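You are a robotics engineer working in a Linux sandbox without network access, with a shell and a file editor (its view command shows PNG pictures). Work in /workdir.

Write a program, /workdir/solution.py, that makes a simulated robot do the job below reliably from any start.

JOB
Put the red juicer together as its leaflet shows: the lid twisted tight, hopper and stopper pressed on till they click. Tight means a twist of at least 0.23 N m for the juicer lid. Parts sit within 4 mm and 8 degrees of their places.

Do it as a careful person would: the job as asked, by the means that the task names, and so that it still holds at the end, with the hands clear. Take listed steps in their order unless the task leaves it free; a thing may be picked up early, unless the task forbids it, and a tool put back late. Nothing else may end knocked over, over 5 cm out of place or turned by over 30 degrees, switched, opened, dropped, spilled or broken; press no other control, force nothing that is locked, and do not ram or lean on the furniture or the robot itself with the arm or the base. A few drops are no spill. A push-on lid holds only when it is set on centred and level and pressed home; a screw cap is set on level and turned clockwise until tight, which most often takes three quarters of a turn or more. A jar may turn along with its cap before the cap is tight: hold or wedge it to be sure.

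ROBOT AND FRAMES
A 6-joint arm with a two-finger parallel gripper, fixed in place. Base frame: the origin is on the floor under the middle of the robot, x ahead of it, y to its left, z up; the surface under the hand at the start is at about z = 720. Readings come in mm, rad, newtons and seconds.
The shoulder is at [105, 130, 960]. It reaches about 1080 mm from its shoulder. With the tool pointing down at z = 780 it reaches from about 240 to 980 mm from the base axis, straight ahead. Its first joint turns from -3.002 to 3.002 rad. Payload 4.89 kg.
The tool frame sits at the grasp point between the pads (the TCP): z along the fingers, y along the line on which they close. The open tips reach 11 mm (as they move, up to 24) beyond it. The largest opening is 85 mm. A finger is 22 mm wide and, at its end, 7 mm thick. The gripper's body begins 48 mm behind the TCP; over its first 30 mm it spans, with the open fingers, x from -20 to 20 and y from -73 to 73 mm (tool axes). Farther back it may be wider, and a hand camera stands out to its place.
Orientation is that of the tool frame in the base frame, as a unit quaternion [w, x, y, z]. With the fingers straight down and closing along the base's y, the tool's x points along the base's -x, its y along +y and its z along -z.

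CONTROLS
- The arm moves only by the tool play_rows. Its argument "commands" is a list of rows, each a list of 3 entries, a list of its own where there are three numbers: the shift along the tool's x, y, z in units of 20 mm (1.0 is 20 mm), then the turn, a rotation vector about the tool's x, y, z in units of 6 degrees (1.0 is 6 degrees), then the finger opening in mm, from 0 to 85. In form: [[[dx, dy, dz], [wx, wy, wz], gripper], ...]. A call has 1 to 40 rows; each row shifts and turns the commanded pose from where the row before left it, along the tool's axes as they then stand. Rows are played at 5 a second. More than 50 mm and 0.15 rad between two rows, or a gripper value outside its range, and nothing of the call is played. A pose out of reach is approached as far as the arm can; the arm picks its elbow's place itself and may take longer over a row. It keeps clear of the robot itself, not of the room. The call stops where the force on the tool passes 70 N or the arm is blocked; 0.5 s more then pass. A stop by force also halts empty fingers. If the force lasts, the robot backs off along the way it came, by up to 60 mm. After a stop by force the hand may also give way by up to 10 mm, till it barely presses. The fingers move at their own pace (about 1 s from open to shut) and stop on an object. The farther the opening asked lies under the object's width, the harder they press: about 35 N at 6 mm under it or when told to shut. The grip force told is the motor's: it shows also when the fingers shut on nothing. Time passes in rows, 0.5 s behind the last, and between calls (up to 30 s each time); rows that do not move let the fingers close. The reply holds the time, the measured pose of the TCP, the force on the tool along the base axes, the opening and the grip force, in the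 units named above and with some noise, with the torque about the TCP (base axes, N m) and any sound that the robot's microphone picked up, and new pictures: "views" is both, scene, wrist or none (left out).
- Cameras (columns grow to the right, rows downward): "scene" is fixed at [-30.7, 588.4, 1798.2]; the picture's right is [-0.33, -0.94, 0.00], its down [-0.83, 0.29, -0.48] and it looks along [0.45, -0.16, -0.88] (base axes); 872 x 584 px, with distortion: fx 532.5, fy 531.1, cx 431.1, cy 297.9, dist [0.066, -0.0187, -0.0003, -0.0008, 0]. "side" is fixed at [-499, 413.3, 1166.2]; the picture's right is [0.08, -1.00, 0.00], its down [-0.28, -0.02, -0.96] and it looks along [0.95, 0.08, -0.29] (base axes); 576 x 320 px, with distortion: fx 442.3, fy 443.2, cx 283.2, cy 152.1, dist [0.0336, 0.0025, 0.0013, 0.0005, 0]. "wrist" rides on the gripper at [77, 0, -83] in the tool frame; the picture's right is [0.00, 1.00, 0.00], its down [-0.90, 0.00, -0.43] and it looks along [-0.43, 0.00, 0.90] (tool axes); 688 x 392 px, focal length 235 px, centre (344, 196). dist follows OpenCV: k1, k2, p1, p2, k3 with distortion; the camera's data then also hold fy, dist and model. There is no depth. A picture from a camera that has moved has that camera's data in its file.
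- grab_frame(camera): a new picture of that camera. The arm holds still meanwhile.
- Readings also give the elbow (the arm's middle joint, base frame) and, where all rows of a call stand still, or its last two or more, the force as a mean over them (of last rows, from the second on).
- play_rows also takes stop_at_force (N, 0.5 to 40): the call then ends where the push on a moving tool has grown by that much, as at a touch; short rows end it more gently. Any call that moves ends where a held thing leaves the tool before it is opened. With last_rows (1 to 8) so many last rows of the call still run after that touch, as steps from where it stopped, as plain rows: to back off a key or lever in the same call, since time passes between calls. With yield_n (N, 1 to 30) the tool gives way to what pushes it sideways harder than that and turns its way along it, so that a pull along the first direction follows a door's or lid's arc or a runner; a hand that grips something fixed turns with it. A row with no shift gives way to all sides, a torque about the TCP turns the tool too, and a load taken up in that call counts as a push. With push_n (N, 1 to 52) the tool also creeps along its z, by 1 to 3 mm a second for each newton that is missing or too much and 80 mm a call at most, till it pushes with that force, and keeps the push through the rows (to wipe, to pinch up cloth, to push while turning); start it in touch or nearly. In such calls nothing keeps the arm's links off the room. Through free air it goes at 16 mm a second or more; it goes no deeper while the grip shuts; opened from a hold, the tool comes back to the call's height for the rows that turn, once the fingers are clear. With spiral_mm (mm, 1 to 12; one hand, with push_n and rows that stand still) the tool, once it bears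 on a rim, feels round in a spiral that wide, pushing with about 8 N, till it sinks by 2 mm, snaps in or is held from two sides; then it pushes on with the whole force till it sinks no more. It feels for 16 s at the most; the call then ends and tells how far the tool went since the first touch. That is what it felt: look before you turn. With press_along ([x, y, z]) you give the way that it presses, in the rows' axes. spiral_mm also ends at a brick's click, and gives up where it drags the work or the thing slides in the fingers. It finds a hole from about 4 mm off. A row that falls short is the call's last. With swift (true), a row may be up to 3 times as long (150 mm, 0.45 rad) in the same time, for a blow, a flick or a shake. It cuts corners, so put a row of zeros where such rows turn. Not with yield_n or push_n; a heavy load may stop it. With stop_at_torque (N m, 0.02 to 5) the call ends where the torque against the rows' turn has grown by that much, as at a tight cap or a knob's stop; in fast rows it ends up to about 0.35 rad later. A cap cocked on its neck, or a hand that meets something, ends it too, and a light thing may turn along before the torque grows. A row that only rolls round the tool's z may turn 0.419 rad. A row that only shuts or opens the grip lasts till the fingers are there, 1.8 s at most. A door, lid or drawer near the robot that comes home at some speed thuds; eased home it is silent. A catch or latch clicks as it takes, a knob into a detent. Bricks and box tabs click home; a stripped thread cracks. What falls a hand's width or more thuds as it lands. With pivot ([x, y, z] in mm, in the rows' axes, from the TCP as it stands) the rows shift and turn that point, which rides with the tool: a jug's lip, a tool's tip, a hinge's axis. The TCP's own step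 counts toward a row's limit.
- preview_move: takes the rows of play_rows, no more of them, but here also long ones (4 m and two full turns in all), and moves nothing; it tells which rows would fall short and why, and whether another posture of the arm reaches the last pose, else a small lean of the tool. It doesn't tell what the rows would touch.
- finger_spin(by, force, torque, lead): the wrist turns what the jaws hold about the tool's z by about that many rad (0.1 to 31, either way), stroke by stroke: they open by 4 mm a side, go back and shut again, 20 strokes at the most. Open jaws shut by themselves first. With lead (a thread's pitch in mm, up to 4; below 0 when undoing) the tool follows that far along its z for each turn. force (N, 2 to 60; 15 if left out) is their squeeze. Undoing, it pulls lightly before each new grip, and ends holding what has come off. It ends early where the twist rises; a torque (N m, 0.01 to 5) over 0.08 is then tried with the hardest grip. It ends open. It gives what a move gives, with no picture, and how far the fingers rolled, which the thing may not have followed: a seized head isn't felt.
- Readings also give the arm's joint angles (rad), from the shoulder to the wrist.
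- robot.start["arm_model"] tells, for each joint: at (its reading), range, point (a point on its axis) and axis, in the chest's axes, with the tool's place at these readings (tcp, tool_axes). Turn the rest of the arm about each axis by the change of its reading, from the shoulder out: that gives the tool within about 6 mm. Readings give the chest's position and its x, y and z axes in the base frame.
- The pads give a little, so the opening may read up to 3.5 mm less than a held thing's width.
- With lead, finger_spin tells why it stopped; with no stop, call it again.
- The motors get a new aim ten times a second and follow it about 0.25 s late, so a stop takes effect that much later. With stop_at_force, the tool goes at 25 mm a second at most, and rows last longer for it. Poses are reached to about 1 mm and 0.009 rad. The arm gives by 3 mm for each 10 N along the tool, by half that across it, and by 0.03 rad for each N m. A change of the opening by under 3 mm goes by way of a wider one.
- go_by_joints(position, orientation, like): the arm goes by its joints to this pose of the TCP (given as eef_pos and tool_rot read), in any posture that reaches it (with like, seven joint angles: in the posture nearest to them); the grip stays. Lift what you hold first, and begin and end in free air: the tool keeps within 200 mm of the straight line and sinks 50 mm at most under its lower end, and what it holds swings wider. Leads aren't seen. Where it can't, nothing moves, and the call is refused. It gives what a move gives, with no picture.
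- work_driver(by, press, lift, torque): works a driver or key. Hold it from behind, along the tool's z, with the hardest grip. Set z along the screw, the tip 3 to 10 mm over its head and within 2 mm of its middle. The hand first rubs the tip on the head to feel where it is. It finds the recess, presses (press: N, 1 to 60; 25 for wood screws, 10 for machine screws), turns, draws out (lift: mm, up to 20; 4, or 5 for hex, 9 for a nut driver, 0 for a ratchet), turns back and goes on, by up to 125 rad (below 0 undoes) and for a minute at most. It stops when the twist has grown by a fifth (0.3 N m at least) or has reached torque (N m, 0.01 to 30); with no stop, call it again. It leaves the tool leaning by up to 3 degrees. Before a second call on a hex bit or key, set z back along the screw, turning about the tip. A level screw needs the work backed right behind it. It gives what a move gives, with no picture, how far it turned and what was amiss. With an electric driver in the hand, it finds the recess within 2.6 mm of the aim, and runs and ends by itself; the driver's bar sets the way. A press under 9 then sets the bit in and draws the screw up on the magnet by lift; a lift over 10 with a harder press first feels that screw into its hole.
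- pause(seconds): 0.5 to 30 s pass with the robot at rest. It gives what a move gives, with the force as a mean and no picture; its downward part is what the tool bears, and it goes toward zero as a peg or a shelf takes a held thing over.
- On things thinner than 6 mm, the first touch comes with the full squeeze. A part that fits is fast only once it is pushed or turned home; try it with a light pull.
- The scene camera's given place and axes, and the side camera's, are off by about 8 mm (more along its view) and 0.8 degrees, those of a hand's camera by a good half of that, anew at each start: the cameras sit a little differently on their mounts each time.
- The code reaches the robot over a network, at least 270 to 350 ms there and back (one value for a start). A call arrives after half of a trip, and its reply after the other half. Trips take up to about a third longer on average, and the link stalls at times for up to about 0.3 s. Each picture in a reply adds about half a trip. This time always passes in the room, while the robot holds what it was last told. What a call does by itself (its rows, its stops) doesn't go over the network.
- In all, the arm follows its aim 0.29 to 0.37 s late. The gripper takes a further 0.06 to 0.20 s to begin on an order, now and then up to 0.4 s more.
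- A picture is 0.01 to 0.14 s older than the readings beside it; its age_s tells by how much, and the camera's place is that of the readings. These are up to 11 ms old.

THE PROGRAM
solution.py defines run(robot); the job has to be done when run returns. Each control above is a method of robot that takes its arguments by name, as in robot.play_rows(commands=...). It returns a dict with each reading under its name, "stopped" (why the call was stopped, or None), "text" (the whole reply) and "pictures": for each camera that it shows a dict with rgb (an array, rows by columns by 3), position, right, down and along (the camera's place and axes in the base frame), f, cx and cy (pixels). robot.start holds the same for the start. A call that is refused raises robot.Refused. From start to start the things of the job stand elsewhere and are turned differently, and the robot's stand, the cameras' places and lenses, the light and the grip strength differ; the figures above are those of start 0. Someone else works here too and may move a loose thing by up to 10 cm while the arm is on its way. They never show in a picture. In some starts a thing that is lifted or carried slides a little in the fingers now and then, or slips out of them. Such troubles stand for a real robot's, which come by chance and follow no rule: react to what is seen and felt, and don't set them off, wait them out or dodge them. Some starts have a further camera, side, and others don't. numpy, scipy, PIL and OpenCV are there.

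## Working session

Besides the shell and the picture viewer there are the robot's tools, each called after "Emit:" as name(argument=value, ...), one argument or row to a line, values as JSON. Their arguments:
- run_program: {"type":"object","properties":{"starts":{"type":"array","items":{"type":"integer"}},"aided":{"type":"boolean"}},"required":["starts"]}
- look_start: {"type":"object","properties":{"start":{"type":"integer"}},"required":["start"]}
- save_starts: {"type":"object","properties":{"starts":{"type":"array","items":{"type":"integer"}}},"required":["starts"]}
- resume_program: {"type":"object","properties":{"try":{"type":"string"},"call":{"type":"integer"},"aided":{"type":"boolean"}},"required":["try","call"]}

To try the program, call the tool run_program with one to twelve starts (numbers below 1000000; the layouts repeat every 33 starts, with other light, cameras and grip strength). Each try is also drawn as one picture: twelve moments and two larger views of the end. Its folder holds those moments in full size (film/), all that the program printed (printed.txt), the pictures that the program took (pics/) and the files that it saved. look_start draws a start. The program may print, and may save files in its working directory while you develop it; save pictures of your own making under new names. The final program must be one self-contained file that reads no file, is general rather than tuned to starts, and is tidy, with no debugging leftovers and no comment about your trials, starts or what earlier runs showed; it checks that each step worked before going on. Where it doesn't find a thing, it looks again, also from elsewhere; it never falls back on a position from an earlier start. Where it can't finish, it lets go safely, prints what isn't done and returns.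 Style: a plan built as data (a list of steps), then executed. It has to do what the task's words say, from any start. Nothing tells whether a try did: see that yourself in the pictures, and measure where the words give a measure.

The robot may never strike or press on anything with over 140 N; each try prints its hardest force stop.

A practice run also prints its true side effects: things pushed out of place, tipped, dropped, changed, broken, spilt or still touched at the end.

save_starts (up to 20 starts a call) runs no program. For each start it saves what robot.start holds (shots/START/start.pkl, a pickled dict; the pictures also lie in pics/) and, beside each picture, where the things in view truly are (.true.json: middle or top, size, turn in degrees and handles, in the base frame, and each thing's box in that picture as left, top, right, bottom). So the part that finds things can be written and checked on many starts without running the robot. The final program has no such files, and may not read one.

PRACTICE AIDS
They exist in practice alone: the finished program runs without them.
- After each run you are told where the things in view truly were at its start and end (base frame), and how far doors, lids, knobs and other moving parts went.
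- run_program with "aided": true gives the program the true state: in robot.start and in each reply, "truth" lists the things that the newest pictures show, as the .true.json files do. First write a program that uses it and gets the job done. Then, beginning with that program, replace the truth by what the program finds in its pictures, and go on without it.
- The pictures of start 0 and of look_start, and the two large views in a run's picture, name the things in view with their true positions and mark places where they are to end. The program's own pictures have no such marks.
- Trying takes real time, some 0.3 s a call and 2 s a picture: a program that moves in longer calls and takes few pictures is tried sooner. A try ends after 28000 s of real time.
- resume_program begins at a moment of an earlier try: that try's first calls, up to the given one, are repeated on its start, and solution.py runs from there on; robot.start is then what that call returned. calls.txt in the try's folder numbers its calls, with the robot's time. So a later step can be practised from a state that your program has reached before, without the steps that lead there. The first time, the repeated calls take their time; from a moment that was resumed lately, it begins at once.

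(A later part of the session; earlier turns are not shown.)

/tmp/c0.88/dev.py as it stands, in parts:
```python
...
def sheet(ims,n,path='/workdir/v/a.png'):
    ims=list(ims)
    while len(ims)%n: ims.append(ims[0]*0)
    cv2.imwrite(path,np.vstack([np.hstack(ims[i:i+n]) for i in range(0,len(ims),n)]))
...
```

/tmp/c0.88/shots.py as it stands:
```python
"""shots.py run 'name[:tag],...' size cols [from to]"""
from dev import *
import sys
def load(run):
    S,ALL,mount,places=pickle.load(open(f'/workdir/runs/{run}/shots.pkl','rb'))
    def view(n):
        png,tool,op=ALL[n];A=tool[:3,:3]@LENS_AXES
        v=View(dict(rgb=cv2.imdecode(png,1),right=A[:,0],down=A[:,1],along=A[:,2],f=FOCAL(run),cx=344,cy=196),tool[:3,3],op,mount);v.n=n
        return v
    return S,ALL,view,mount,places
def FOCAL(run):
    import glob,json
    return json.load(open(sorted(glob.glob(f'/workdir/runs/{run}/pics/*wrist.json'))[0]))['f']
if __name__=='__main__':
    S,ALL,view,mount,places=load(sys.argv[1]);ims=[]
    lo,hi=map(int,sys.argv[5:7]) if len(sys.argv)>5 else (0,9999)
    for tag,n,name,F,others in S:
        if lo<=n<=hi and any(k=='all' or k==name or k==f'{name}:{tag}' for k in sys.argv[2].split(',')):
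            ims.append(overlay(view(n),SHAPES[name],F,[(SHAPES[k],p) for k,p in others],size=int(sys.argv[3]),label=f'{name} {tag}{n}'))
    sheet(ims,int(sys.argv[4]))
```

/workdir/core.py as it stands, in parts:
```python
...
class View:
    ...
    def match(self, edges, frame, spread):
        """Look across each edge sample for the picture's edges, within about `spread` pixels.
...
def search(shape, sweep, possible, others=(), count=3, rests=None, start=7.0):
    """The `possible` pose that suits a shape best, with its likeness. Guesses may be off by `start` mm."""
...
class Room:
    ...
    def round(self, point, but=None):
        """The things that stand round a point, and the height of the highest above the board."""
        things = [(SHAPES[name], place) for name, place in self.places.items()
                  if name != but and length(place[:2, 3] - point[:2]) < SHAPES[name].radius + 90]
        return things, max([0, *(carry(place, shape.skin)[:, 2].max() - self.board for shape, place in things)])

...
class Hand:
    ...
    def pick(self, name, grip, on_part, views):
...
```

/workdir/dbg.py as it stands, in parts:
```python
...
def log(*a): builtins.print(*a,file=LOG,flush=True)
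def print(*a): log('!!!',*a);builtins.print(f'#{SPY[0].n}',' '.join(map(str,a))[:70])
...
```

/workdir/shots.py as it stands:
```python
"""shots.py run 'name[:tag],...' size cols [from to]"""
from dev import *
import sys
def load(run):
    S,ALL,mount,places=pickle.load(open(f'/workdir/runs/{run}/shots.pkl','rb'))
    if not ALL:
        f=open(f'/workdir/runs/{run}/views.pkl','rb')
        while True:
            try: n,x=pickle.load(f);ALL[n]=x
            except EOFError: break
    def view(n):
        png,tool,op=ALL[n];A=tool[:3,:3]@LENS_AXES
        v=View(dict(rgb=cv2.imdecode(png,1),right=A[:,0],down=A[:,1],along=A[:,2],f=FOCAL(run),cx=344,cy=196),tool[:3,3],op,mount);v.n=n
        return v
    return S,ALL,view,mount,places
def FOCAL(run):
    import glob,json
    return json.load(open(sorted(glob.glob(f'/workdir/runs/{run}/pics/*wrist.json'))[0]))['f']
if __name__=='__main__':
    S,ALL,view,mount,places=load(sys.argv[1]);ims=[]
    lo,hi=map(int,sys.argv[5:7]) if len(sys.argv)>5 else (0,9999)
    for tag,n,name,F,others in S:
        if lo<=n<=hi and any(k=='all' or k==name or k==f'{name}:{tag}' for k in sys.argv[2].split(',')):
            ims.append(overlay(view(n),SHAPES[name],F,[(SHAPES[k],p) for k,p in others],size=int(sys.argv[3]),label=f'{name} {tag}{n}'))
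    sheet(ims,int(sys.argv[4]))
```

```bash
cd /workdir && grep -n "===== pusher" runs/031_start189/log.txt && awk '/===== pusher/{f=1} f' runs/031_start189/log.txt | cut -c1-230 | head -150
```

```text
326:===== pusher
371:===== pusher
381:===== pusher
400:===== pusher
418:===== pusher
426:===== pusher
445:===== pusher
===== pusher
  #192 play17P  [490.5,203.4,841.9]F[0.2,-0.7,0.1] w85.3
  #193 play14P  [499.3,196.1,841.5]F[-0.2,-0.3,-0.9] w85.3
measure pusher 492.2,195.6,720.7 y-45 t0.0 0.55
pick pusher w26 pitch0 roll-7
  #194 play6P  [491.7,195.5,859.6]F[0.5,-0.1,-0.1] w44.0
measure pusher 492.3,195.5,720.6 y-45 t0.0 0.54
  #195 play1 stop6 [492.0,196.0,819.5]F[-0.1,-0.7,-0.1] w44.0
  #196 play2P stop6 [491.8,195.1,810.3]F[0.4,-0.1,-1.1] w44.0
  #197 play4  [491.8,195.1,810.4]F[0.9,-0.4,-0.5] w25.5
  #198 play3P  [492.4,193.4,845.5]F[0.6,0.5,-0.4] w0.1 stopped in row 3: the held thing left the tool
!!! the pusher has slipped out
  #199 play1 stop12 [493.3,194.2,891.3]F[0.0,-0.1,-0.3] w0.1 heard: thud
  #200 play3P  [446.7,191.3,926.3]F[-0.3,-0.5,0.0] w79.3
  #201 play15P  [500.7,239.9,925.4]F[-0.7,-0.3,-0.5] w85.4
search_round pusher [493. 194. 728.] 310 False None
search_aloft pusher [493. 194. 728.] False None
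  #202 play25P  [95.1,654.7,959.9]F[0.0,-0.2,0.0] w85.4
  #203 play8P  [286.9,459.4,959.2]F[0.4,1.5,0.0] w85.4
  #204 play8P  [479.0,273.3,958.0]F[-0.2,0.9,-0.1] w85.4
  #205 play8P  [679.7,93.3,958.7]F[0.3,-0.6,1.3] w85.4
  #206 play8P  [874.7,285.9,956.9]F[1.3,-0.4,0.1] w85.4
  #207 play12P  [744.5,525.1,956.5]F[0.0,-0.6,-1.0] w85.4
  route: tries roundabout
  #208 play31P  [485.0,709.6,971.3]F[0.1,-0.2,0.1] w85.4
  #209 play14P  [282.9,855.5,957.1]F[0.9,0.0,-0.4] w85.4
  #210 play7P  [347.9,903.9,865.1]F[0.2,-0.6,-0.1] w85.4
  #211 play15P  [345.1,904.0,864.8]F[0.1,0.5,-0.3] w85.4
search_round pusher [353. 922. 740.] 200 False None
  #212 play3P  [283.7,920.7,868.9]F[-0.1,0.4,-0.3] w85.4
  #213 play17P  [310.4,912.9,869.5]F[-0.8,0.4,0.3] w85.4
search_round pusher [306. 951. 746.] 200 False None
  #214 play3P  [332.8,908.6,865.5]F[-0.3,0.0,-0.6] w85.4
  #215 play22P  [314.9,908.4,866.3]F[0.1,0.6,-0.7] w85.4
search_round pusher [339. 930. 736.] 200 False None
survey (320, 4, 2) pusher None
  #216 play19P  [525.1,515.8,1172.4]F[-0.7,0.6,-0.4] w85.4
  #217 play19P  [535.1,493.3,1171.2]F[0.6,-0.4,0.5] w85.4
search_aloft pusher [536. 508. 728.] True 535.4,504.6,1011.1 y-95 t154.1
  #218 play21P  [511.4,558.9,1158.4]F[-0.4,-1.2,-0.1] w85.4
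  #219 play9P  [553.6,561.0,1157.3]F[1.1,-0.4,1.0] w85.4
measure pusher 535.3,509.4,1008.9 y-94 t176.1 0.5
  #220 play6P  [539.1,510.4,1074.4]F[0.3,0.2,0.1] w85.4
  #221 play24P  [520.8,479.6,1036.4]F[-1.1,-0.2,0.6] w85.4
measure pusher 535.4,509.4,1009.5 y-94 t174.8 0.42
===== pusher
  #222 play19P  [548.0,524.3,1073.7]F[0.2,0.3,0.2] w85.4
  #223 play36P  [511.9,487.7,1036.9]F[0.5,-1.2,0.5] w85.4
measure pusher 535.1,507.7,1008.0 y-94 t178.7 0.56
SITS pusher False [  0.1  -0.1 -38.7] tilt 178.7 yaw -78.9 click False
!!! aside pusher
pick pusher w36 pitch105 roll10
  route: tries roundabout
!!! there is no clear way for the hand
  #224 play1 stop12 [498.5,474.4,1077.5]F[-0.2,0.4,0.8] w54.4
===== pusher
  #225 play22P  [555.6,530.0,1068.8]F[0.5,0.4,0.6] w85.0
  #226 play24P  [543.8,506.9,1073.0]F[0.4,0.3,-0.3] w85.0
measure pusher 537.2,508.2,1009.8 y-94 t178.8 0.44
search_round pusher [536. 508. 966.] 180 False 537.2,508.2,1009.8 y-94 t178.8
SITS pusher False [  0.4  -0.1 -36.9] tilt 178.8 yaw -78.9 click False
!!! aside pusher
pick pusher w36 pitch90 roll2
  route: tries roundabout
  route tight [22, 27, 29, 26, 24, 24, 23, 21, 19, 17, 16, 15, 15, 15, 16, 16, 17, 17, 18, 19, 20, 21, 23, 25, 29, 35, 40, 40, 40, 40, 40, 40, 40, 40, 40, 40, 40, 40, 40, 40, 40, 40, 40, 40, 40, 40, 40, 29, 17, 10, 17, 22, 12]
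  #227 play40  [377.6,578.1,1077.2]F[-0.8,0.9,0.6] w54.3
  #228 play18P  [475.1,512.2,976.9]F[-0.1,-0.2,1.2] w54.3
measure pusher 537.2,508.2,1009.8 y-94 t178.8 0.44
  #229 play1 stop6 [513.8,508.9,976.4]F[-0.5,-0.6,-0.5] w54.3
  #230 play2P stop6 [523.4,508.0,975.6]F[-1.1,0.7,0.4] w54.3
  #231 play4  [523.3,508.2,975.5]F[0.4,1.4,0.3]T[0.09,-0.17,0.07] w44.3
  #232 play3  [523.4,508.1,975.5]F[0.0,0.5,0.6] w54.5
!!! the fingers missed the pusher
  #233 play1 stop12 [479.6,511.6,978.3]F[0.2,-0.4,-0.1] w54.5
===== pusher
  #234 play33P  [557.1,530.7,1071.0]F[-0.6,-0.1,0.1] w85.2
  #235 play24P  [544.2,507.1,1073.7]F[0.7,-1.2,1.1] w85.2
measure pusher 537.4,507.7,1009.4 y-94 t178.7 0.6
SITS pusher False [  0.5  -0.5 -37.3] tilt 178.7 yaw -78.9 click False
!!! aside pusher
pick pusher w36 pitch90 roll2
  route: tries roundabout
  route tight [24, 27, 28, 26, 23, 24, 23, 21, 19, 17, 16, 15, 15, 15, 15, 16, 16, 17, 18, 19, 19, 21, 22, 24, 29, 35, 40, 40, 40, 40, 40, 40, 40, 40, 40, 40, 40, 40, 40, 40, 40, 40, 40, 40, 40, 40, 40, 29, 17, 10, 17, 22, 12]
  #236 play40  [378.0,577.2,1077.1]F[-0.1,1.1,-0.1] w54.5
  #237 play18P  [475.9,510.9,977.2]F[0.2,0.5,0.6] w54.5
measure pusher 537.4,507.6,1009.5 y-94 t178.6 0.57
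  #238 play1 stop6 [512.7,509.5,975.8]F[-0.3,0.5,0.8] w54.5
  #239 play2P stop6 [523.1,507.4,976.4]F[0.2,-0.2,-0.4] w54.5
  #240 play4  [522.8,508.2,976.3]F[0.2,2.7,-0.2]T[0.36,-0.11,-0.08] w44.5
  #241 play3  [522.7,507.1,976.2]F[-0.7,0.0,0.5] w53.6
!!! the fingers missed the pusher
  #242 play1 stop12 [477.8,510.8,975.8]F[0.5,0.3,-0.2] w53.6
===== pusher
  #243 play29P  [530.2,506.9,1074.0]F[0.1,0.9,1.0] w85.0
  #244 play20P  [543.1,501.4,1074.3]F[-0.2,-0.3,0.8] w85.0
measure pusher 535.7,506.2,1009.7 y-93 t172.4 0.46
SITS pusher False [  3.7   2.7 -36.6] tilt 172.4 yaw -78.7 click False
!!! aside pusher
!!! the pusher can't be gripped where it lies
  #245 play1 stop12 [542.0,500.4,1118.5]F[-0.2,0.2,0.3] w85.0
===== pusher
  #246 play6P  [560.1,522.3,1072.9]F[0.0,-0.1,-0.5] w85.0
  #247 play40  [564.4,521.9,1069.6]F[0.1,0.1,-0.3] w85.0
  #248 play7P  [564.9,521.9,1040.3]F[0.4,-0.5,0.4] w85.0
measure pusher 536.3,507.5,1007.8 y-94 t179.7 0.48
SITS pusher False [  0.4  -0.8 -39. ] tilt 179.7 yaw -78.9 click False
!!! aside pusher
pick pusher w36 pitch105 roll161
  route: tries roundabout
  route tight [7, 5, 3, 1, 2, 8, 14, 21, 27, 27, 28, 28, 28, 29, 31, 33, 36, 36, 34, 33, 33, 33, 34, 37, 40, 40, 40, 40, 40, 40, 40, 40, 40, 40, 40, 40, 40, 40, 37, 28, 23, 19, 15, 11, 8, 6, 5, 3, 2, 3, 6, 10, 13, 17, 20]
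  #249 play40  [555.3,402.6,1021.4]F[0.5,0.6,-0.2] w54.3
  #250 play15P  [518.0,448.9,991.7]F[0.1,0.4,-0.3] w54.3
measure pusher 535.9,507.1,1007.3 y-94 t179.8 0.49
  #251 play1 stop6 [527.3,486.8,979.4]F[-0.3,-0.2,0.4] w54.3
  #252 play2P stop6 [532.7,494.8,976.8]F[-0.5,-0.2,0.7] w54.3
  #253 play4  [532.4,495.0,976.7]F[-4.9,3.2,2.4] w43.5
  #254 play3  [533.3,493.9,976.8]F[-0.5,-0.3,-0.1] w54.5
!!! the fingers missed the pusher
  #255 play1 stop12 [519.4,451.1,988.2]F[0.2,0.1,-0.7] w54.5
===== pusher
  route tight [20, 24, 12, 12, 16, 29, 40, 40, 40, 40, 40, 40, 40, 40, 40, 40, 40, 40, 40, 40, 40, 40, 40, 32, 22]
  #256 play25P  [526.9,494.2,1072.4]F[-0.2,-0.2,-0.8] w85.3
  #257 play20P  [530.7,504.8,1074.2]F[-0.4,0.8,0.1] w85.3
measure pusher 535.9,507.1,1007.3 y-94 t179.8 0.32
search_round pusher [536. 507. 963.] 180 False 535.9,507.1,1007.3 y-94 t179.8
  #258 play16P  [491.8,490.6,1173.4]F[0.2,0.1,-0.6] w85.3
  #259 play15P  [536.2,553.6,1172.7]F[0.6,0.2,0.5] w85.3
search_round pusher [536. 507. 963.] 310 False None
  #260 play28P  [544.9,493.9,1173.6]F[0.4,0.4,0.2] w85.3
  #261 play8P  [492.1,440.0,1174.3]F[0.5,1.6,0.9] w85.3
search_aloft pusher [536. 507. 963.] False None
  #262 play23P  [118.1,711.8,959.7]F[0.4,-0.6,-0.2] w85.3
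  #263 play8P  [313.7,515.2,959.2]F[1.0,0.1,-0.2] w85.3
  #264 play24P  [546.3,285.6,959.5]F[-0.7,-0.1,0.6] w85.3
  #265 play9P  [743.8,84.1,960.7]F[0.6,-0.4,0.3] w85.3
  #266 play28P  [875.6,283.0,960.0]F[-0.4,-0.2,-0.3] w85.3
  #267 play12P  [747.5,524.5,959.2]F[0.5,-0.5,0.2] w85.3
  route: tries roundabout
  #268 play31P  [487.0,708.8,974.4]F[-1.2,0.2,0.6] w85.3
  #269 play14P  [284.2,853.8,960.3]F[0.4,0.2,-0.7] w85.3
  #270 play6P  [337.2,891.6,867.7]F[-0.4,0.4,-0.5] w85.3
  #271 play27P  [341.9,906.1,868.2]F[-0.5,-0.4,-1.1] w85.3
search_round pusher [346. 929. 768.] 200 False None
  #272 play2P  [313.3,913.5,870.3]F[0.3,0.3,0.3] w85.3
  #273 play22P  [302.1,918.8,865.1]F[-0.1,0.7,-0.7] w85.3
search_round pusher [313. 956. 738.] 200 False None
  #274 play2P  [330.6,907.5,865.0]F[-1.4,0.7,-0.5] w85.3
  #275 play30P  [332.7,904.9,864.2]F[0.0,0.0,0.3] w85.3
search_round pusher [343. 944. 768.] 200 False None
survey (320, 4, 2) pusher None
```

```bash
cd /workdir && grep -c "roundabout" runs/031_*/log.txt; grep -h "route tight" runs/031_*/log.txt | cut -c1-200 | head -30; grep -h MEM runs/031_*/log.txt; grep -l "pop" runs/031_*/log.txt
```

```text
runs/031_start185/log.txt:1
runs/031_start186/log.txt:0
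runs/031_start187/log.txt:0
runs/031_start188/log.txt:2
runs/031_start189/log.txt:7
runs/031_start190/log.txt:2
runs/031_start191/log.txt:0
runs/031_start192/log.txt:1
runs/031_start193/log.txt:0
runs/031_start194/log.txt:0
runs/031_start195/log.txt:0
runs/031_start216/log.txt:6
  route tight [7, 6, 6, 4, 4, 3, 2, 2, 8, 6, 5, 4, 3, 7, 10, 12, 15, 23, 32, 40, 40, 40, 40, 40, 40, 40, 40, 40, 40, 40, 40, 40, 40, 40, 40, 40, 40, 40, 29, 18]
  route tight [34, 40, 40, 40, 40, 40, 40, 40, 40, 32, 29, 25, 24, 26, 29, 29, 33, 28, 26, 15, 11, 11, 14]
  route tight [31, 40, 40, 40, 40, 40, 40, 37, 36, 30, 27, 36, 29, 35, 35, 34, 36, 31, 30, 32, 28, 29, 20, 14, 8, 12, 13]
  route tight [32, 40, 40, 40, 40, 40, 40, 33, 28, 33, 28, 30, 28, 28, 26, 30, 19, 14, 8, 11, 12]
  route tight [23, 19, 13, 22, 32, 37, 40, 40, 40, 40, 40, 40, 40, 40, 40, 40, 40, 40, 40, 40, 40, 40, 40, 40, 40, 40, 40, 40, 40, 36, 26]
  route tight [25, 20, 14, 10, 29, 40, 40, 40, 40, 40, 40, 40, 40, 40, 40, 40, 40, 40, 40, 40, 40, 40, 40, 40, 40, 40, 40, 40, 40, 40, 28, 37, 36, 31, 29]
  route tight [22, 27, 29, 26, 24, 24, 23, 21, 19, 17, 16, 15, 15, 15, 16, 16, 17, 17, 18, 19, 20, 21, 23, 25, 29, 35, 40, 40, 40, 40, 40, 40, 40, 40, 40, 40, 40, 40, 40, 40, 40, 40, 40, 40, 40, 40, 4
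  route tight [24, 27, 28, 26, 23, 24, 23, 21, 19, 17, 16, 15, 15, 15, 15, 16, 16, 17, 18, 19, 19, 21, 22, 24, 29, 35, 40, 40, 40, 40, 40, 40, 40, 40, 40, 40, 40, 40, 40, 40, 40, 40, 40, 40, 40, 40, 4
  route tight [7, 5, 3, 1, 2, 8, 14, 21, 27, 27, 28, 28, 28, 29, 31, 33, 36, 36, 34, 33, 33, 33, 34, 37, 40, 40, 40, 40, 40, 40, 40, 40, 40, 40, 40, 40, 40, 40, 37, 28, 23, 19, 15, 11, 8, 6, 5, 3, 2, 
  route tight [20, 24, 12, 12, 16, 29, 40, 40, 40, 40, 40, 40, 40, 40, 40, 40, 40, 40, 40, 40, 40, 40, 40, 32, 22]
  route tight [35, 40, 40, 40, 40, 40, 40, 40, 40, 40, 40, 40, 40, 40, 40, 40, 35, 30, 29, 26, 25, 25, 26, 19, 14, 13, 8, 2, 2, 4, 2, 6]
  route tight [34, 40, 40, 40, 40, 40, 40, 40, 40, 40, 39, 34, 29, 32, 27, 26, 27, 32, 28, 27, 29, 25, 28, 22, 16, 13, 12, 7, 4, 6, 8, 7, 10]
  route tight [35, 40, 40, 40, 40, 40, 40, 40, 40, 40, 40, 40, 40, 40, 40, 40, 40, 40, 40, 40, 40, 40, 40, 40, 40, 40, 40, 40, 40, 40, 40, 40, 40, 40, 40, 40, 40, 37, 32, 25, 20, 17, 10, 4, 4, 8, 12, 
  route tight [23, 14, 6, 8, 19, 29, 39, 40, 40, 40, 40, 34, 22, 24, 29, 40, 40, 40, 40, 40, 40, 40, 40, 34, 26]
  route tight [22, 33, 39, 40, 40, 40, 40, 40, 40, 40, 40, 40, 40, 40, 40, 40, 40, 40, 40, 40, 40, 40, 40, 40, 40, 40, 40, 40, 40, 40, 38, 25, 11, 16, 18, 21, 26]
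  route tight [40, 40, 40, 40, 40, 40, 40, 40, 40, 40, 40, 40, 40, 40, 40, 38, 26, 11, 15, 17, 21, 26]
  route tight [26, 21, 15, 11, 26, 38, 40, 40, 40, 40, 40, 40, 40, 40, 40, 35, 29, 25, 23, 21, 20, 19, 19, 19, 19, 19, 19, 19, 19, 18, 19, 19, 19, 20, 21, 22, 24, 27, 30, 35, 40, 34, 29, 25, 23]
MEM 311 CPU 128
MEM 311 CPU 119
MEM 311 CPU 141
MEM 311 CPU 120
MEM 311 CPU 246
MEM 311 CPU 132
MEM 311 CPU 120
MEM 311 CPU 126
MEM 311 CPU 104
MEM 311 CPU 104
MEM 311 CPU 110
MEM 311 CPU 117
```

```bash
cd /workdir && cat > t61.py <<'E'
from shots import *
S,ALL,view,mount,places=load('031_start189')
ims=[]
for n in (194,196,198,200,201,216,219,221):
    im=view(n).rgb[...,::-1].copy();cv2.putText(im,str(n),(5,25),0,.9,(0,255,255),2);ims.append(im)
sheet(ims,2)
E
python3 t61.py; cat src/g_eyes.py
```

```text
# ---------------------------------------------------------------- looking

SURE = 0.36   # the likeness from which a thing counts as seen
PLAIN = 0.45  # and from which no other pose is tried
SURVEYS = [(320, 4, 2), (250, 6, 3)]  # the distance, columns and rows of views over the table, coarse and fine
LEANS = (0, 20, 40, 60, 85, 110, 135, 160, 180)  # that are tried for a part which has fallen onto other things


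def levelled(shape, frame):
    """The pose stood exactly upright, about the shape's middle."""
    middle = carry(frame, shape.middle)
    return pose(middle, swing(frame[:3, 2], UP) @ frame[:3, :3]) @ shift(*-shape.middle)


def evidence(shape, frame, match, views, others):
    """How many more of a shape's edges the views show than chance would, with a little credit for standing upright."""
    return (match - 0.25 + 0.03 * frame[2, 2]) * sum(len(view.edges(shape, frame, others)) for view in views)


class Eyes:
    """Keeps the room's list of what stands where true, with the hand camera."""

    def __init__(self, pilot):
        self.pilot, self.arm, self.room = pilot, pilot.arm, pilot.room

    def find_base(self):
        """Find the juicer's base, and measure on it how the camera sits on the hand."""
        shape, views = SHAPES["base"], [self.arm.view or self.arm.look()]
        for azimuth, distance in ((20, 560), (45, 600), (-10, 560), (30, 700), (65, 560), (-35, 560), (5, 700)):
            position = carry(turn("z", azimuth), (distance, 0, self.room.board + 400))
            views.append(self.pilot.travel(self.pilot.kinematics.tool(position, -UP, 0), look=True))
            sweep = Sweep(views, shift(560, 200, self.room.board), (420, 680))
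            frame, score = search(shape, sweep, apart, rests=[np.eye(4)], start=12)
            if score > 0.25 and len(views) > 2 and self.calibrate(frame, views):
                return
        raise Trouble("the juicer's base is nowhere to be seen")

    def calibrate(self, guess, views):
        shape, room = SHAPES["base"], self.room
        outward = unit(np.append(guess[:2, 3], 0))
        yaw = heading(guess[:3, 0]) + 180 * (guess[:3, 1] @ outward < 0)
        room.bench = room.places["base"] = shift(*guess[:2, 3], room.board) @ turn("z", yaw)
        sights = [(0.15, -0.5, 270), (0.05, 0, 330), (0.8, 0, 250), (0.15, 0.5, 270), (-0.4, 0.3, 240)]
        views = views + [self.pilot.look_at(carry(room.bench, (0, 0, 90)), distance,
                                            out * outward + side * np.cross(UP, outward) - UP)
                         for out, side, distance in sights]
        frame, score = fit(shape, room.bench, views, (), 14, (30, 30, 0.5, 0.01, 0.01, 10), calibrate=True)
        if score < 0.45:
            self.arm.mount[:], room.bench, room.places = pose(LENS, LENS_AXES), None, {}
            return False
        room.bench = frame
        room.places["base"] = max((frame, about(frame, 180)),
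                                  key=lambda turned: colour_share(shape, turned, ("print", LABELS), views[-5:]))
        return True

    def known(self, but=None):
        return [(SHAPES[name], place) for name, place in self.room.places.items() if name != but]

    def possible(self, shape, frame, others):
        return apart(shape, frame, others) and self.room.backdrop(carry(frame, shape.skin[::4])).min() > -20

    def survey(self, names, distance, columns, rows):
        """Look over the whole table for the things named, then closely at each one in doubt."""
        base, views = self.room.bench, []
        for row, behind in enumerate(np.linspace(-170, 110, rows)):
            for along in np.linspace(-430, 430, columns)[::(-1) ** row]:
                views.append(self.pilot.look_at(carry(base, (along, behind, 0)), distance, -UP, above=230))
        sweep = Sweep(views, base @ shift(0, -40, -BOARD / 2), (630, 340))
        doubtful = {}
        for name in names:
            frame, score = search(SHAPES[name], sweep, self.possible, self.known(), rests=[np.eye(4)])
            if score > PLAIN:
                self.room.places[name] = frame
            else:
                doubtful[name] = score
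        for name in sorted(doubtful, key=doubtful.get, reverse=True):
            shape, ruled_out = SHAPES[name], []
            for _ in range(3):
                frame, _ = search(shape, sweep, self.possible, self.known() + ruled_out, count=5)
                if frame is None or self.search_round(name, carry(frame, shape.middle), 200, hint=frame):
                    break
                ruled_out.append((SHAPES["stopper"], shift(*carry(frame, shape.middle) - SHAPES["stopper"].middle)))

    def two_views(self, name, point, distance, unlike=()):
        """Views of a point, with the hand too high to meet a thing that may lie anywhere round it."""
        above = max(130, self.room.round(point, but=name)[1] + SHAPES[name].height + 50)
        first = self.pilot.look_at(point, distance, unlike=unlike, above=above)
        return [first, self.pilot.look_at(point, distance, unlike=[*unlike, first], above=above)]

    def search_round(self, name, point, distance, views=None, hint=None, least=SURE):
        """Search the table round a point, in the given views or in new ones; gives whether the thing was found."""
        shape, others = SHAPES[name], self.known(but=name)
        views = views or self.two_views(name, point, distance)
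        sweep = Sweep(views, shift(*point[:2], self.room.board - BOARD / 2), [0.85 * distance] * 2, 0.3 * shape.reach)
        frame, score = search(shape, sweep, self.possible, others, count=5)
        if hint is not None:
            hint = fit(shape, hint, views, others, 6)[0]
            if (hinted := likeness(shape, hint, views, others)) > score and self.possible(shape, hint, others):
                frame, score = hint, hinted
        if score > least:
            self.room.places[name] = frame
        return score > least

    def search_aloft(self, name, point, views=()):
        """Search on and in the things that stand round a point."""
        shape, floor = SHAPES[name], self.room.board
        others, top = self.room.round(point, but=name)
        if others:
            views = [*views, *self.two_views(name, np.append(point[:2], floor + 0.8 * top), 230, views)]
            rests = [shape.grounded(turn("y", lean) @ turn("z", roll)) for lean in LEANS
                     for roll in range(0, shape.repeats if shape.repeats and lean % 180 else 1, 60)]
            sweep = Sweep(views, shift(*point[:2], floor), [80 + shape.radius] * 2, rise=top + 4)
            frame, score = search(shape, sweep, lodged, others, 2, rests, start=5 + 0.15 * shape.reach)
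            if score > SURE:
                self.room.places[name] = frame

    def measure(self, name, views, start=6.0, twins=True):
        """Fit a thing anew to these views; gives its likeness. It counts as upright unless they show otherwise."""
        shape, others = SHAPES[name], self.room.others(name)
        frame, score = fit(shape, self.room.places[name], views, others, start)
        if twins:
            guesses = [frame @ shift(*shape.middle) @ twin @ shift(*-shape.middle) for twin in shape.twins]
            fits = [(frame, score), *(fit(shape, guess, views, others, start) for guess in guesses)]
            untried = [found for found in fits if found[0][:3, 2] @ self.room.tried.get(name, 0 * UP) < 0.6]
            frame, score = max(untried or fits, key=lambda found: evidence(shape, *found, views, others))
        if angle(frame[:3, 2], UP) < 14:
            level, level_score = fit(shape, levelled(shape, frame), views, others, 2, (9, 9, 9, 0.02, 0.02, 9))
            frame = level if level_score > 0.94 * score else frame
        score = likeness(shape, frame, views, others)
        if score > SURE:
            self.room.places[name] = frame
        return score

    def follow_up(self, name, views):
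        """Correct the place of a standing thing that may have slid a little."""
        shape, place, others = SHAPES[name], self.room.places[name], self.room.others(name)
        frame, score = fit(shape, place, views, others, 6, (5, 5, 0.05, 0.02, 0.02, 3))
        if score > max(0.3, agreement(shape, place, views, others)):
            self.room.places[name] = frame

    def inspect(self, name):
        """Two close views of the place where a thing is thought to be."""
        shape = SHAPES[name]
        middle, self.arm.opening = carry(self.room.places[name], shape.middle), 85.0
        first = self.pilot.look_at(middle, 130 + shape.reach, shows=name)
        return [first, self.pilot.look_at(middle, 130 + shape.reach, unlike=[first], shows=name)]

    def confirm(self, name):
        """Close views that show a thing at its place or just beside it; if there are none, the place is forgotten."""
        for _ in range(4 * (name in self.room.places)):
            views = self.inspect(name)
            score = self.measure(name, views)
            point = carry(self.room.places[name], SHAPES[name].middle)
            if score > PLAIN or not self.search_round(name, point, 180, views, least=max(SURE, score + 0.06)):
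                if score > SURE:
                    return views
                break
        self.room.places.pop(name, None)
        return None

    def searches(self, name, point):
        """Ever wider searches for a thing that has gone from a point or has fallen there."""
        if point is not None:
            views = self.two_views(name, point, 310)
            yield self.search_round(name, point, 310, views)
            yield self.search_aloft(name, point, views)
        yield self.survey([name], *SURVEYS[0])
        yield self.search_aloft(name, self.room.bench[:3, 3])
        yield self.survey([name], *SURVEYS[1])

    def locate(self, name, point=None):
        """Find a thing where it was last seen, near there or anywhere; gives close views of it."""
        if name in self.room.places:
            point = carry(self.room.places[name], SHAPES[name].middle)
            if views := self.confirm(name):
                return views
        self.room.lost = name
        for _ in self.searches(name, point):
            if self.confirm(name):
                self.room.lost = None
                views = self.inspect(name)
                self.measure(name, views)
                return views
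        raise Trouble(f"the {name} is nowhere to be seen")
```

View /workdir/v/a.png

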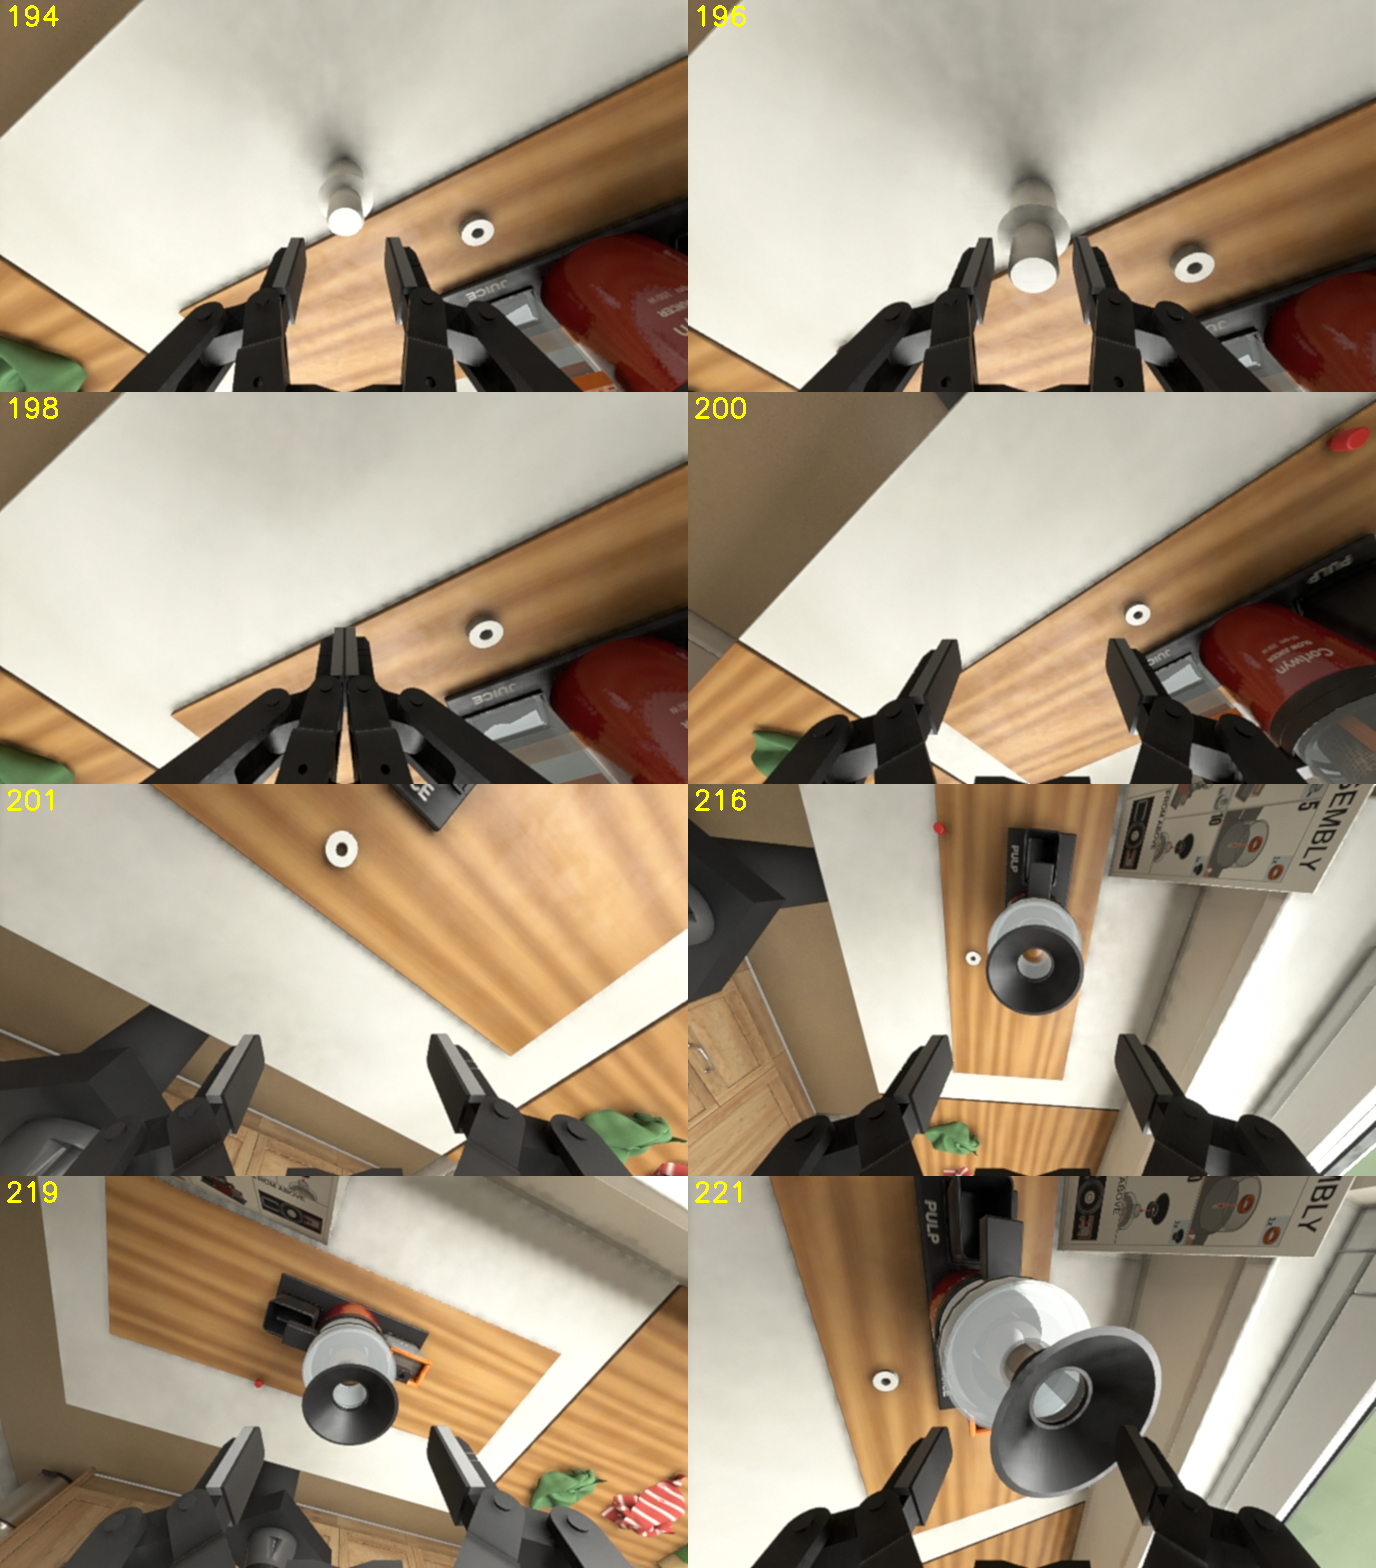

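```bash
cd /workdir && cat > t62.py <<'E'
import re,glob,numpy as np
for f in sorted(glob.glob('runs/0*/log.txt')):
    L=open(f).read().split('\n');pick=None
    for i,l in enumerate(L):
        if l.startswith('pick '): pick=l
        if 'held thing left' in l and l.startswith('  #'):
            m=re.search(r'\[([-\d.]+),([-\d.]+),([-\d.]+)\]F',l);p=np.array(list(map(float,m.groups())))
            name=re.match(r'pick (.*) w[\d.]+',pick).group(1) if pick else '?'
            nxt=[x for x in L[i:] if x.startswith('measure '+name)]
            q=None
            if nxt:
                m=re.search(r'([-\d.]+),([-\d.]+),([-\d.]+) y\S+ t([\d.]+)',nxt[0]);q=np.array(list(map(float,m.groups())))
            print(f[5:-8],pick[5:] if pick else '',l.split()[1],'z',p[2],'row',re.search(r'row (\d+)',l).group(1),'->',None if q is None else (round(np.hypot(*(q[:2]-p[:2]))),q[2],q[3]))
E
python3 t62.py; grep -h "grasp" runs/031_start189/printed.txt | head -2
```

```text
012_start2 pusher w26 pitch90 roll-5 play1 z 791.7 row 1 -> (72, np.float64(735.2), np.float64(84.7))
014_start23 hub seal w37.4 pitch0 roll53 play20P z 975.0 row 18 -> (89, np.float64(728.4), np.float64(0.0))
014_start23 pusher w26 pitch75 roll148 play1 z 789.2 row 1 -> (74, np.float64(738.1), np.float64(84.9))
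014_start9 juice jug w58 pitch0 roll126 play3P z 848.6 row 3 -> (1, np.float64(728.0), np.float64(0.0))
014_start9 bowl w4 pitch0 roll22 play18P z 929.1 row 8 -> (105, np.float64(727.5), np.float64(0.0))
014_start9 auger w26 pitch10 roll-23 play13P z 1026.9 row 8 -> (53, np.float64(720.7), np.float64(0.0))
015_start49 lid w46 pitch0 roll-7 play21P z 974.7 row 11 -> (52, np.float64(727.6), np.float64(0.0))
015_start50 pulp cup w58 pitch0 roll-10 play30P z 1024.3 row 21 -> (126, np.float64(743.8), np.float64(10.3))
015_start50 pulp cup w58 pitch0 roll-132 play3P z 863.4 row 3 -> (16, np.float64(737.7), np.float64(16.8))
015_start50 hopper w4 pitch45 roll36 play25P z 873.3 row 13 -> (63, np.float64(728.0), np.float64(0.0))
015_start50 pusher w26 pitch0 roll-4 play16P z 1048.8 row 8 -> (4, np.float64(728.7), np.float64(0.0))
015_start51 lid w46 pitch0 roll-7 play3P z 840.8 row 3 -> (3, np.float64(727.5), np.float64(0.0))
015_start52 strainer w13.5 pitch0 roll-4 play22P z 861.6 row 9 -> (81, np.float64(727.9), np.float64(0.0))
015_start52 auger w26 pitch0 roll-2 play1 z 836.5 row 1 -> (11, np.float64(720.7), np.float64(0.0))
015_start52 lid w46 pitch0 roll1 play1 z 839.8 row 1 -> (10, np.float64(725.0), np.float64(4.5))
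015_start52 lid w46 pitch0 roll3 play19P z 997.3 row 11 -> (56, np.float64(727.8), np.float64(7.1))
015_start59 pulp cup w58 pitch0 roll-95 play35P z 1005.5 row 24 -> (119, np.float64(774.7), np.float64(89.1))
015_start59 stopper w18.6 pitch12 roll6 play19P z 891.2 row 12 -> (88, np.float64(727.3), np.float64(0.0))
015_start60 auger w26 pitch20 roll-30 play3P z 1038.2 row 3 -> (1, np.float64(879.2), np.float64(0.0))
015_start60 auger w26 pitch0 roll-12 play1 z 1034.7 row 1 -> (7, np.float64(895.2), np.float64(21.1))
016_start71 hopper w4 pitch45 roll27 play25P z 834.0 row 8 -> (90, np.float64(751.3), np.float64(60.6))
016_start71 pusher w26 pitch60 roll-16 play32P z 919.4 row 11 -> (59, np.float64(738.3), np.float64(85.5))
017_start77 strainer w13.5 pitch30 roll2 play1 z 840.7 row 1 -> (22, np.float64(719.7), np.float64(0.0))
017_start79 froth sieve w58 pitch0 roll45 play17P z 810.3 row 9 -> (118, np.float64(728.7), np.float64(0.0))
017_start79 auger w26 pitch0 roll6 play1 z 837.5 row 1 -> (61, np.float64(772.9), np.float64(128.5))
017_start80 froth sieve w58 pitch0 roll39 play16P z 885.8 row 16 -> (6, np.float64(821.8), np.float64(12.1))
017_start80 hopper w4 pitch45 roll8 play25P z 865.0 row 11 -> (98, np.float64(728.4), np.float64(0.0))
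017_start80 pusher w26 pitch0 roll5 play21P z 996.5 row 11 -> (27, np.float64(746.2), np.float64(84.8))
017_start83 juice jug w58 pitch0 roll122 play34P z 862.5 row 26 -> (139, np.float64(753.9), np.float64(89.3))
017_start84 pulp cup w58 pitch0 roll-48 play1 z 848.8 row 1 -> (2, np.float64(728.8), np.float64(1.0))
018_start83 juice jug w58 pitch0 roll122 play34P z 860.6 row 13 -> (23, np.float64(728.6), np.float64(0.0))
018_start83 juice jug w58 pitch0 roll81 play28P z 849.8 row 1 -> (1, np.float64(728.5), np.float64(0.0))
018_start83 juice jug w58 pitch0 roll80 play29P z 847.3 row 1 -> (0, np.float64(728.8), np.float64(0.0))
018_start83 lid w46 pitch0 roll-0 play19P z 961.5 row 9 -> (54, np.float64(728.3), np.float64(0.0))
018_start83 hopper w4 pitch45 roll35 play26P z 830.2 row 9 -> (93, np.float64(728.3), np.float64(0.0))
018_start85 pulp cup w58 pitch0 roll-42 play28P z 846.0 row 28 -> (235, np.float64(756.9), np.float64(84.9))
018_start85 wiper frame w6 pitch0 roll6 play1 z 837.8 row 1 -> (29, np.float64(727.3), np.float64(0.0))
018_start92 froth sieve w58 pitch0 roll20 play15P z 920.2 row 13 -> (0, np.float64(814.6), np.float64(0.0))
018_start94 hub seal w37.4 pitch0 roll5 play3P z 767.9 row 3 -> (10, np.float64(726.3), np.float64(17.4))
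018_start94 hub seal w37.4 pitch0 roll7 play21P z 955.9 row 19 -> (9, np.float64(884.3), np.float64(57.7))
018_start94 lid w46 pitch0 roll-5 play3P z 843.7 row 3 -> (1, np.float64(728.0), np.float64(0.0))
018_start95 juice jug w58 pitch0 roll32 play18P z 919.2 row 11 -> (98, np.float64(728.3), np.float64(0.0))
018_start95 froth sieve w58 pitch0 roll-61 play16P z 843.6 row 11 -> (8, np.float64(733.9), np.float64(7.8))
019_start101 juice jug w58 pitch0 roll62 play3P z 848.0 row 3 -> (0, np.float64(727.6), np.float64(0.0))
019_start101 auger w26 pitch0 roll2 play17P z 998.9 row 12 -> (70, np.float64(728.4), np.float64(0.0))
019_start102 auger w26 pitch20 roll29 play3P z 840.1 row 3 -> (20, np.float64(720.8), np.float64(0.0))
019_start103 pulp cup w58 pitch0 roll-42 play3P z 848.4 row 3 -> (4, np.float64(728.4), np.float64(0.0))
019_start96 strainer w13.5 pitch30 roll-3 play20P z 901.2 row 8 -> (82, np.float64(728.1), np.float64(0.0))
019_start96 lid w46 pitch0 roll-5 play3P z 841.5 row 3 -> (2, np.float64(727.4), np.float64(0.0))
019_start96 lid w46 pitch0 roll-5 play1 z 841.5 row 1 -> (2, np.float64(727.4), np.float64(0.0))
020_start109 auger w26 pitch0 roll-5 play1 z 834.4 row 1 -> None
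020_start111 froth sieve w58 pitch0 roll-56 play22P z 890.2 row 22 -> (8, np.float64(822.0), np.float64(14.2))
020_start112 strainer w13.5 pitch0 roll-4 play17P z 1049.3 row 17 -> None
020_start117 bowl w4 pitch0 roll3 play1 z 834.7 row 1 -> (51, np.float64(728.0), np.float64(0.0))
020_start117 bowl w4 pitch0 roll2 play1 z 835.6 row 1 -> (47, np.float64(728.0), np.float64(0.0))
020_start117 auger w26 pitch0 roll0 play16P z 970.9 row 10 -> (65, np.float64(727.9), np.float64(15.4))
021_start100 wiper frame w6 pitch0 roll4 play25P z 916.6 row 8 -> (74, np.float64(726.5), np.float64(0.0))
021_start109 lid w46 pitch0 roll-1 play3P z 843.9 row 3 -> (1, np.float64(728.0), np.float64(0.0))
021_start112 strainer w13.5 pitch0 roll-4 play18P z 972.3 row 9 -> (52, np.float64(763.7), np.float64(72.8))
021_start112 hopper w4 pitch45 roll11 play25P z 850.9 row 11 -> (103, np.float64(728.1), np.float64(0.0))
021_start122 auger w26 pitch0 roll-1 play17P z 942.0 row 8 -> (102, np.float64(747.3), np.float64(86.7))
021_start125 pulp cup w58 pitch0 roll-95 play35P z 1022.7 row 25 -> (107, np.float64(738.5), np.float64(11.9))
021_start125 juice jug w58 pitch0 roll-36 play19P z 868.5 row 18 -> (82, np.float64(740.2), np.float64(22.2))
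021_start127 wiper frame w6 pitch0 roll5 play1 z 832.1 row 1 -> (42, np.float64(727.0), np.float64(0.0))
021_start128 froth sieve w58 pitch0 roll-61 play20P z 803.9 row 10 -> (83, np.float64(720.6), np.float64(0.0))
022_start100 froth sieve w7.5 pitch0 roll-11 play2 z 869.5 row 2 -> (26, np.float64(814.1), np.float64(0.0))
022_start135 hub seal w37.4 pitch0 roll18 play15P z 969.4 row 9 -> (60, np.float64(728.1), np.float64(0.0))
023_start140 pulp cup w58 pitch0 roll9 play37P z 932.0 row 8 -> (89, np.float64(728.0), np.float64(0.0))
023_start140 pulp cup w58 pitch0 roll3 play36P z 926.3 row 8 -> (107, np.float64(728.2), np.float64(0.0))
023_start140 bowl w4 pitch0 roll4 play16P z 834.5 row 1 -> (48, np.float64(727.3), np.float64(0.0))
024_start149 juice jug w58 pitch0 roll122 play34P z 859.0 row 12 -> (22, np.float64(727.9), np.float64(0.0))
024_start149 hub seal w37.4 pitch0 roll-1 play19P z 883.1 row 9 -> (17, np.float64(727.9), np.float64(0.0))
024_start151 bowl w4 pitch0 roll-6 play1 z 835.4 row 1 -> (49, np.float64(727.8), np.float64(0.0))
024_start153 pulp cup w58 pitch0 roll-78 play3P z 849.3 row 3 -> (2, np.float64(728.5), np.float64(0.0))
024_start153 froth sieve w58 pitch0 roll62 play17P z 902.0 row 16 -> (1, np.float64(815.6), np.float64(0.0))
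024_start154 pusher w26 pitch0 roll-1 play23P z 959.6 row 10 -> (63, np.float64(728.2), np.float64(0.0))
027_start161 juice jug w58 pitch0 roll32 play19P z 848.0 row 19 -> (6, np.float64(737.8), np.float64(0.0))
027_start161 wiper frame w6 pitch0 roll2 play1 z 832.7 row 1 -> (41, np.float64(727.1), np.float64(0.0))
030_start176 auger w26 pitch0 roll-6 play17P z 946.3 row 9 -> (62, np.float64(728.8), np.float64(0.0))
030_start176 pusher w26 pitch45 roll-69 play3P z 787.0 row 3 -> (87, np.float64(738.6), np.float64(87.5))
031_start187 juice jug w58 pitch0 roll30 play17P z 855.6 row 9 -> (93, np.float64(727.6), np.float64(0.0))
031_start187 bowl w4 pitch0 roll3 play16P z 935.3 row 8 -> (94, np.float64(733.6), np.float64(3.6))
031_start189 auger w26 pitch0 roll-1 play1 z 832.6 row 1 -> (27, np.float64(720.4), np.float64(0.0))
031_start189 pusher w26 pitch0 roll-7 play3P z 845.5 row 3 -> (319, np.float64(1008.9), np.float64(176.1))
031_start191 hub seal w37.4 pitch0 roll5 play23P z 924.3 row 23 -> (0, np.float64(866.9), np.float64(0.0))
031_start191 hub seal w37.4 pitch0 roll5 play1 z 929.8 row 1 -> (1, np.float64(866.9), np.float64(0.0))
031_start191 hopper w4 pitch45 roll-19 play24P z 871.0 row 12 -> (161, np.float64(727.8), np.float64(0.0))
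031_start195 stopper w18.6 pitch0 roll23 play18P z 784.2 row 18 -> (17, np.float64(727.3), np.float64(0.0))
```

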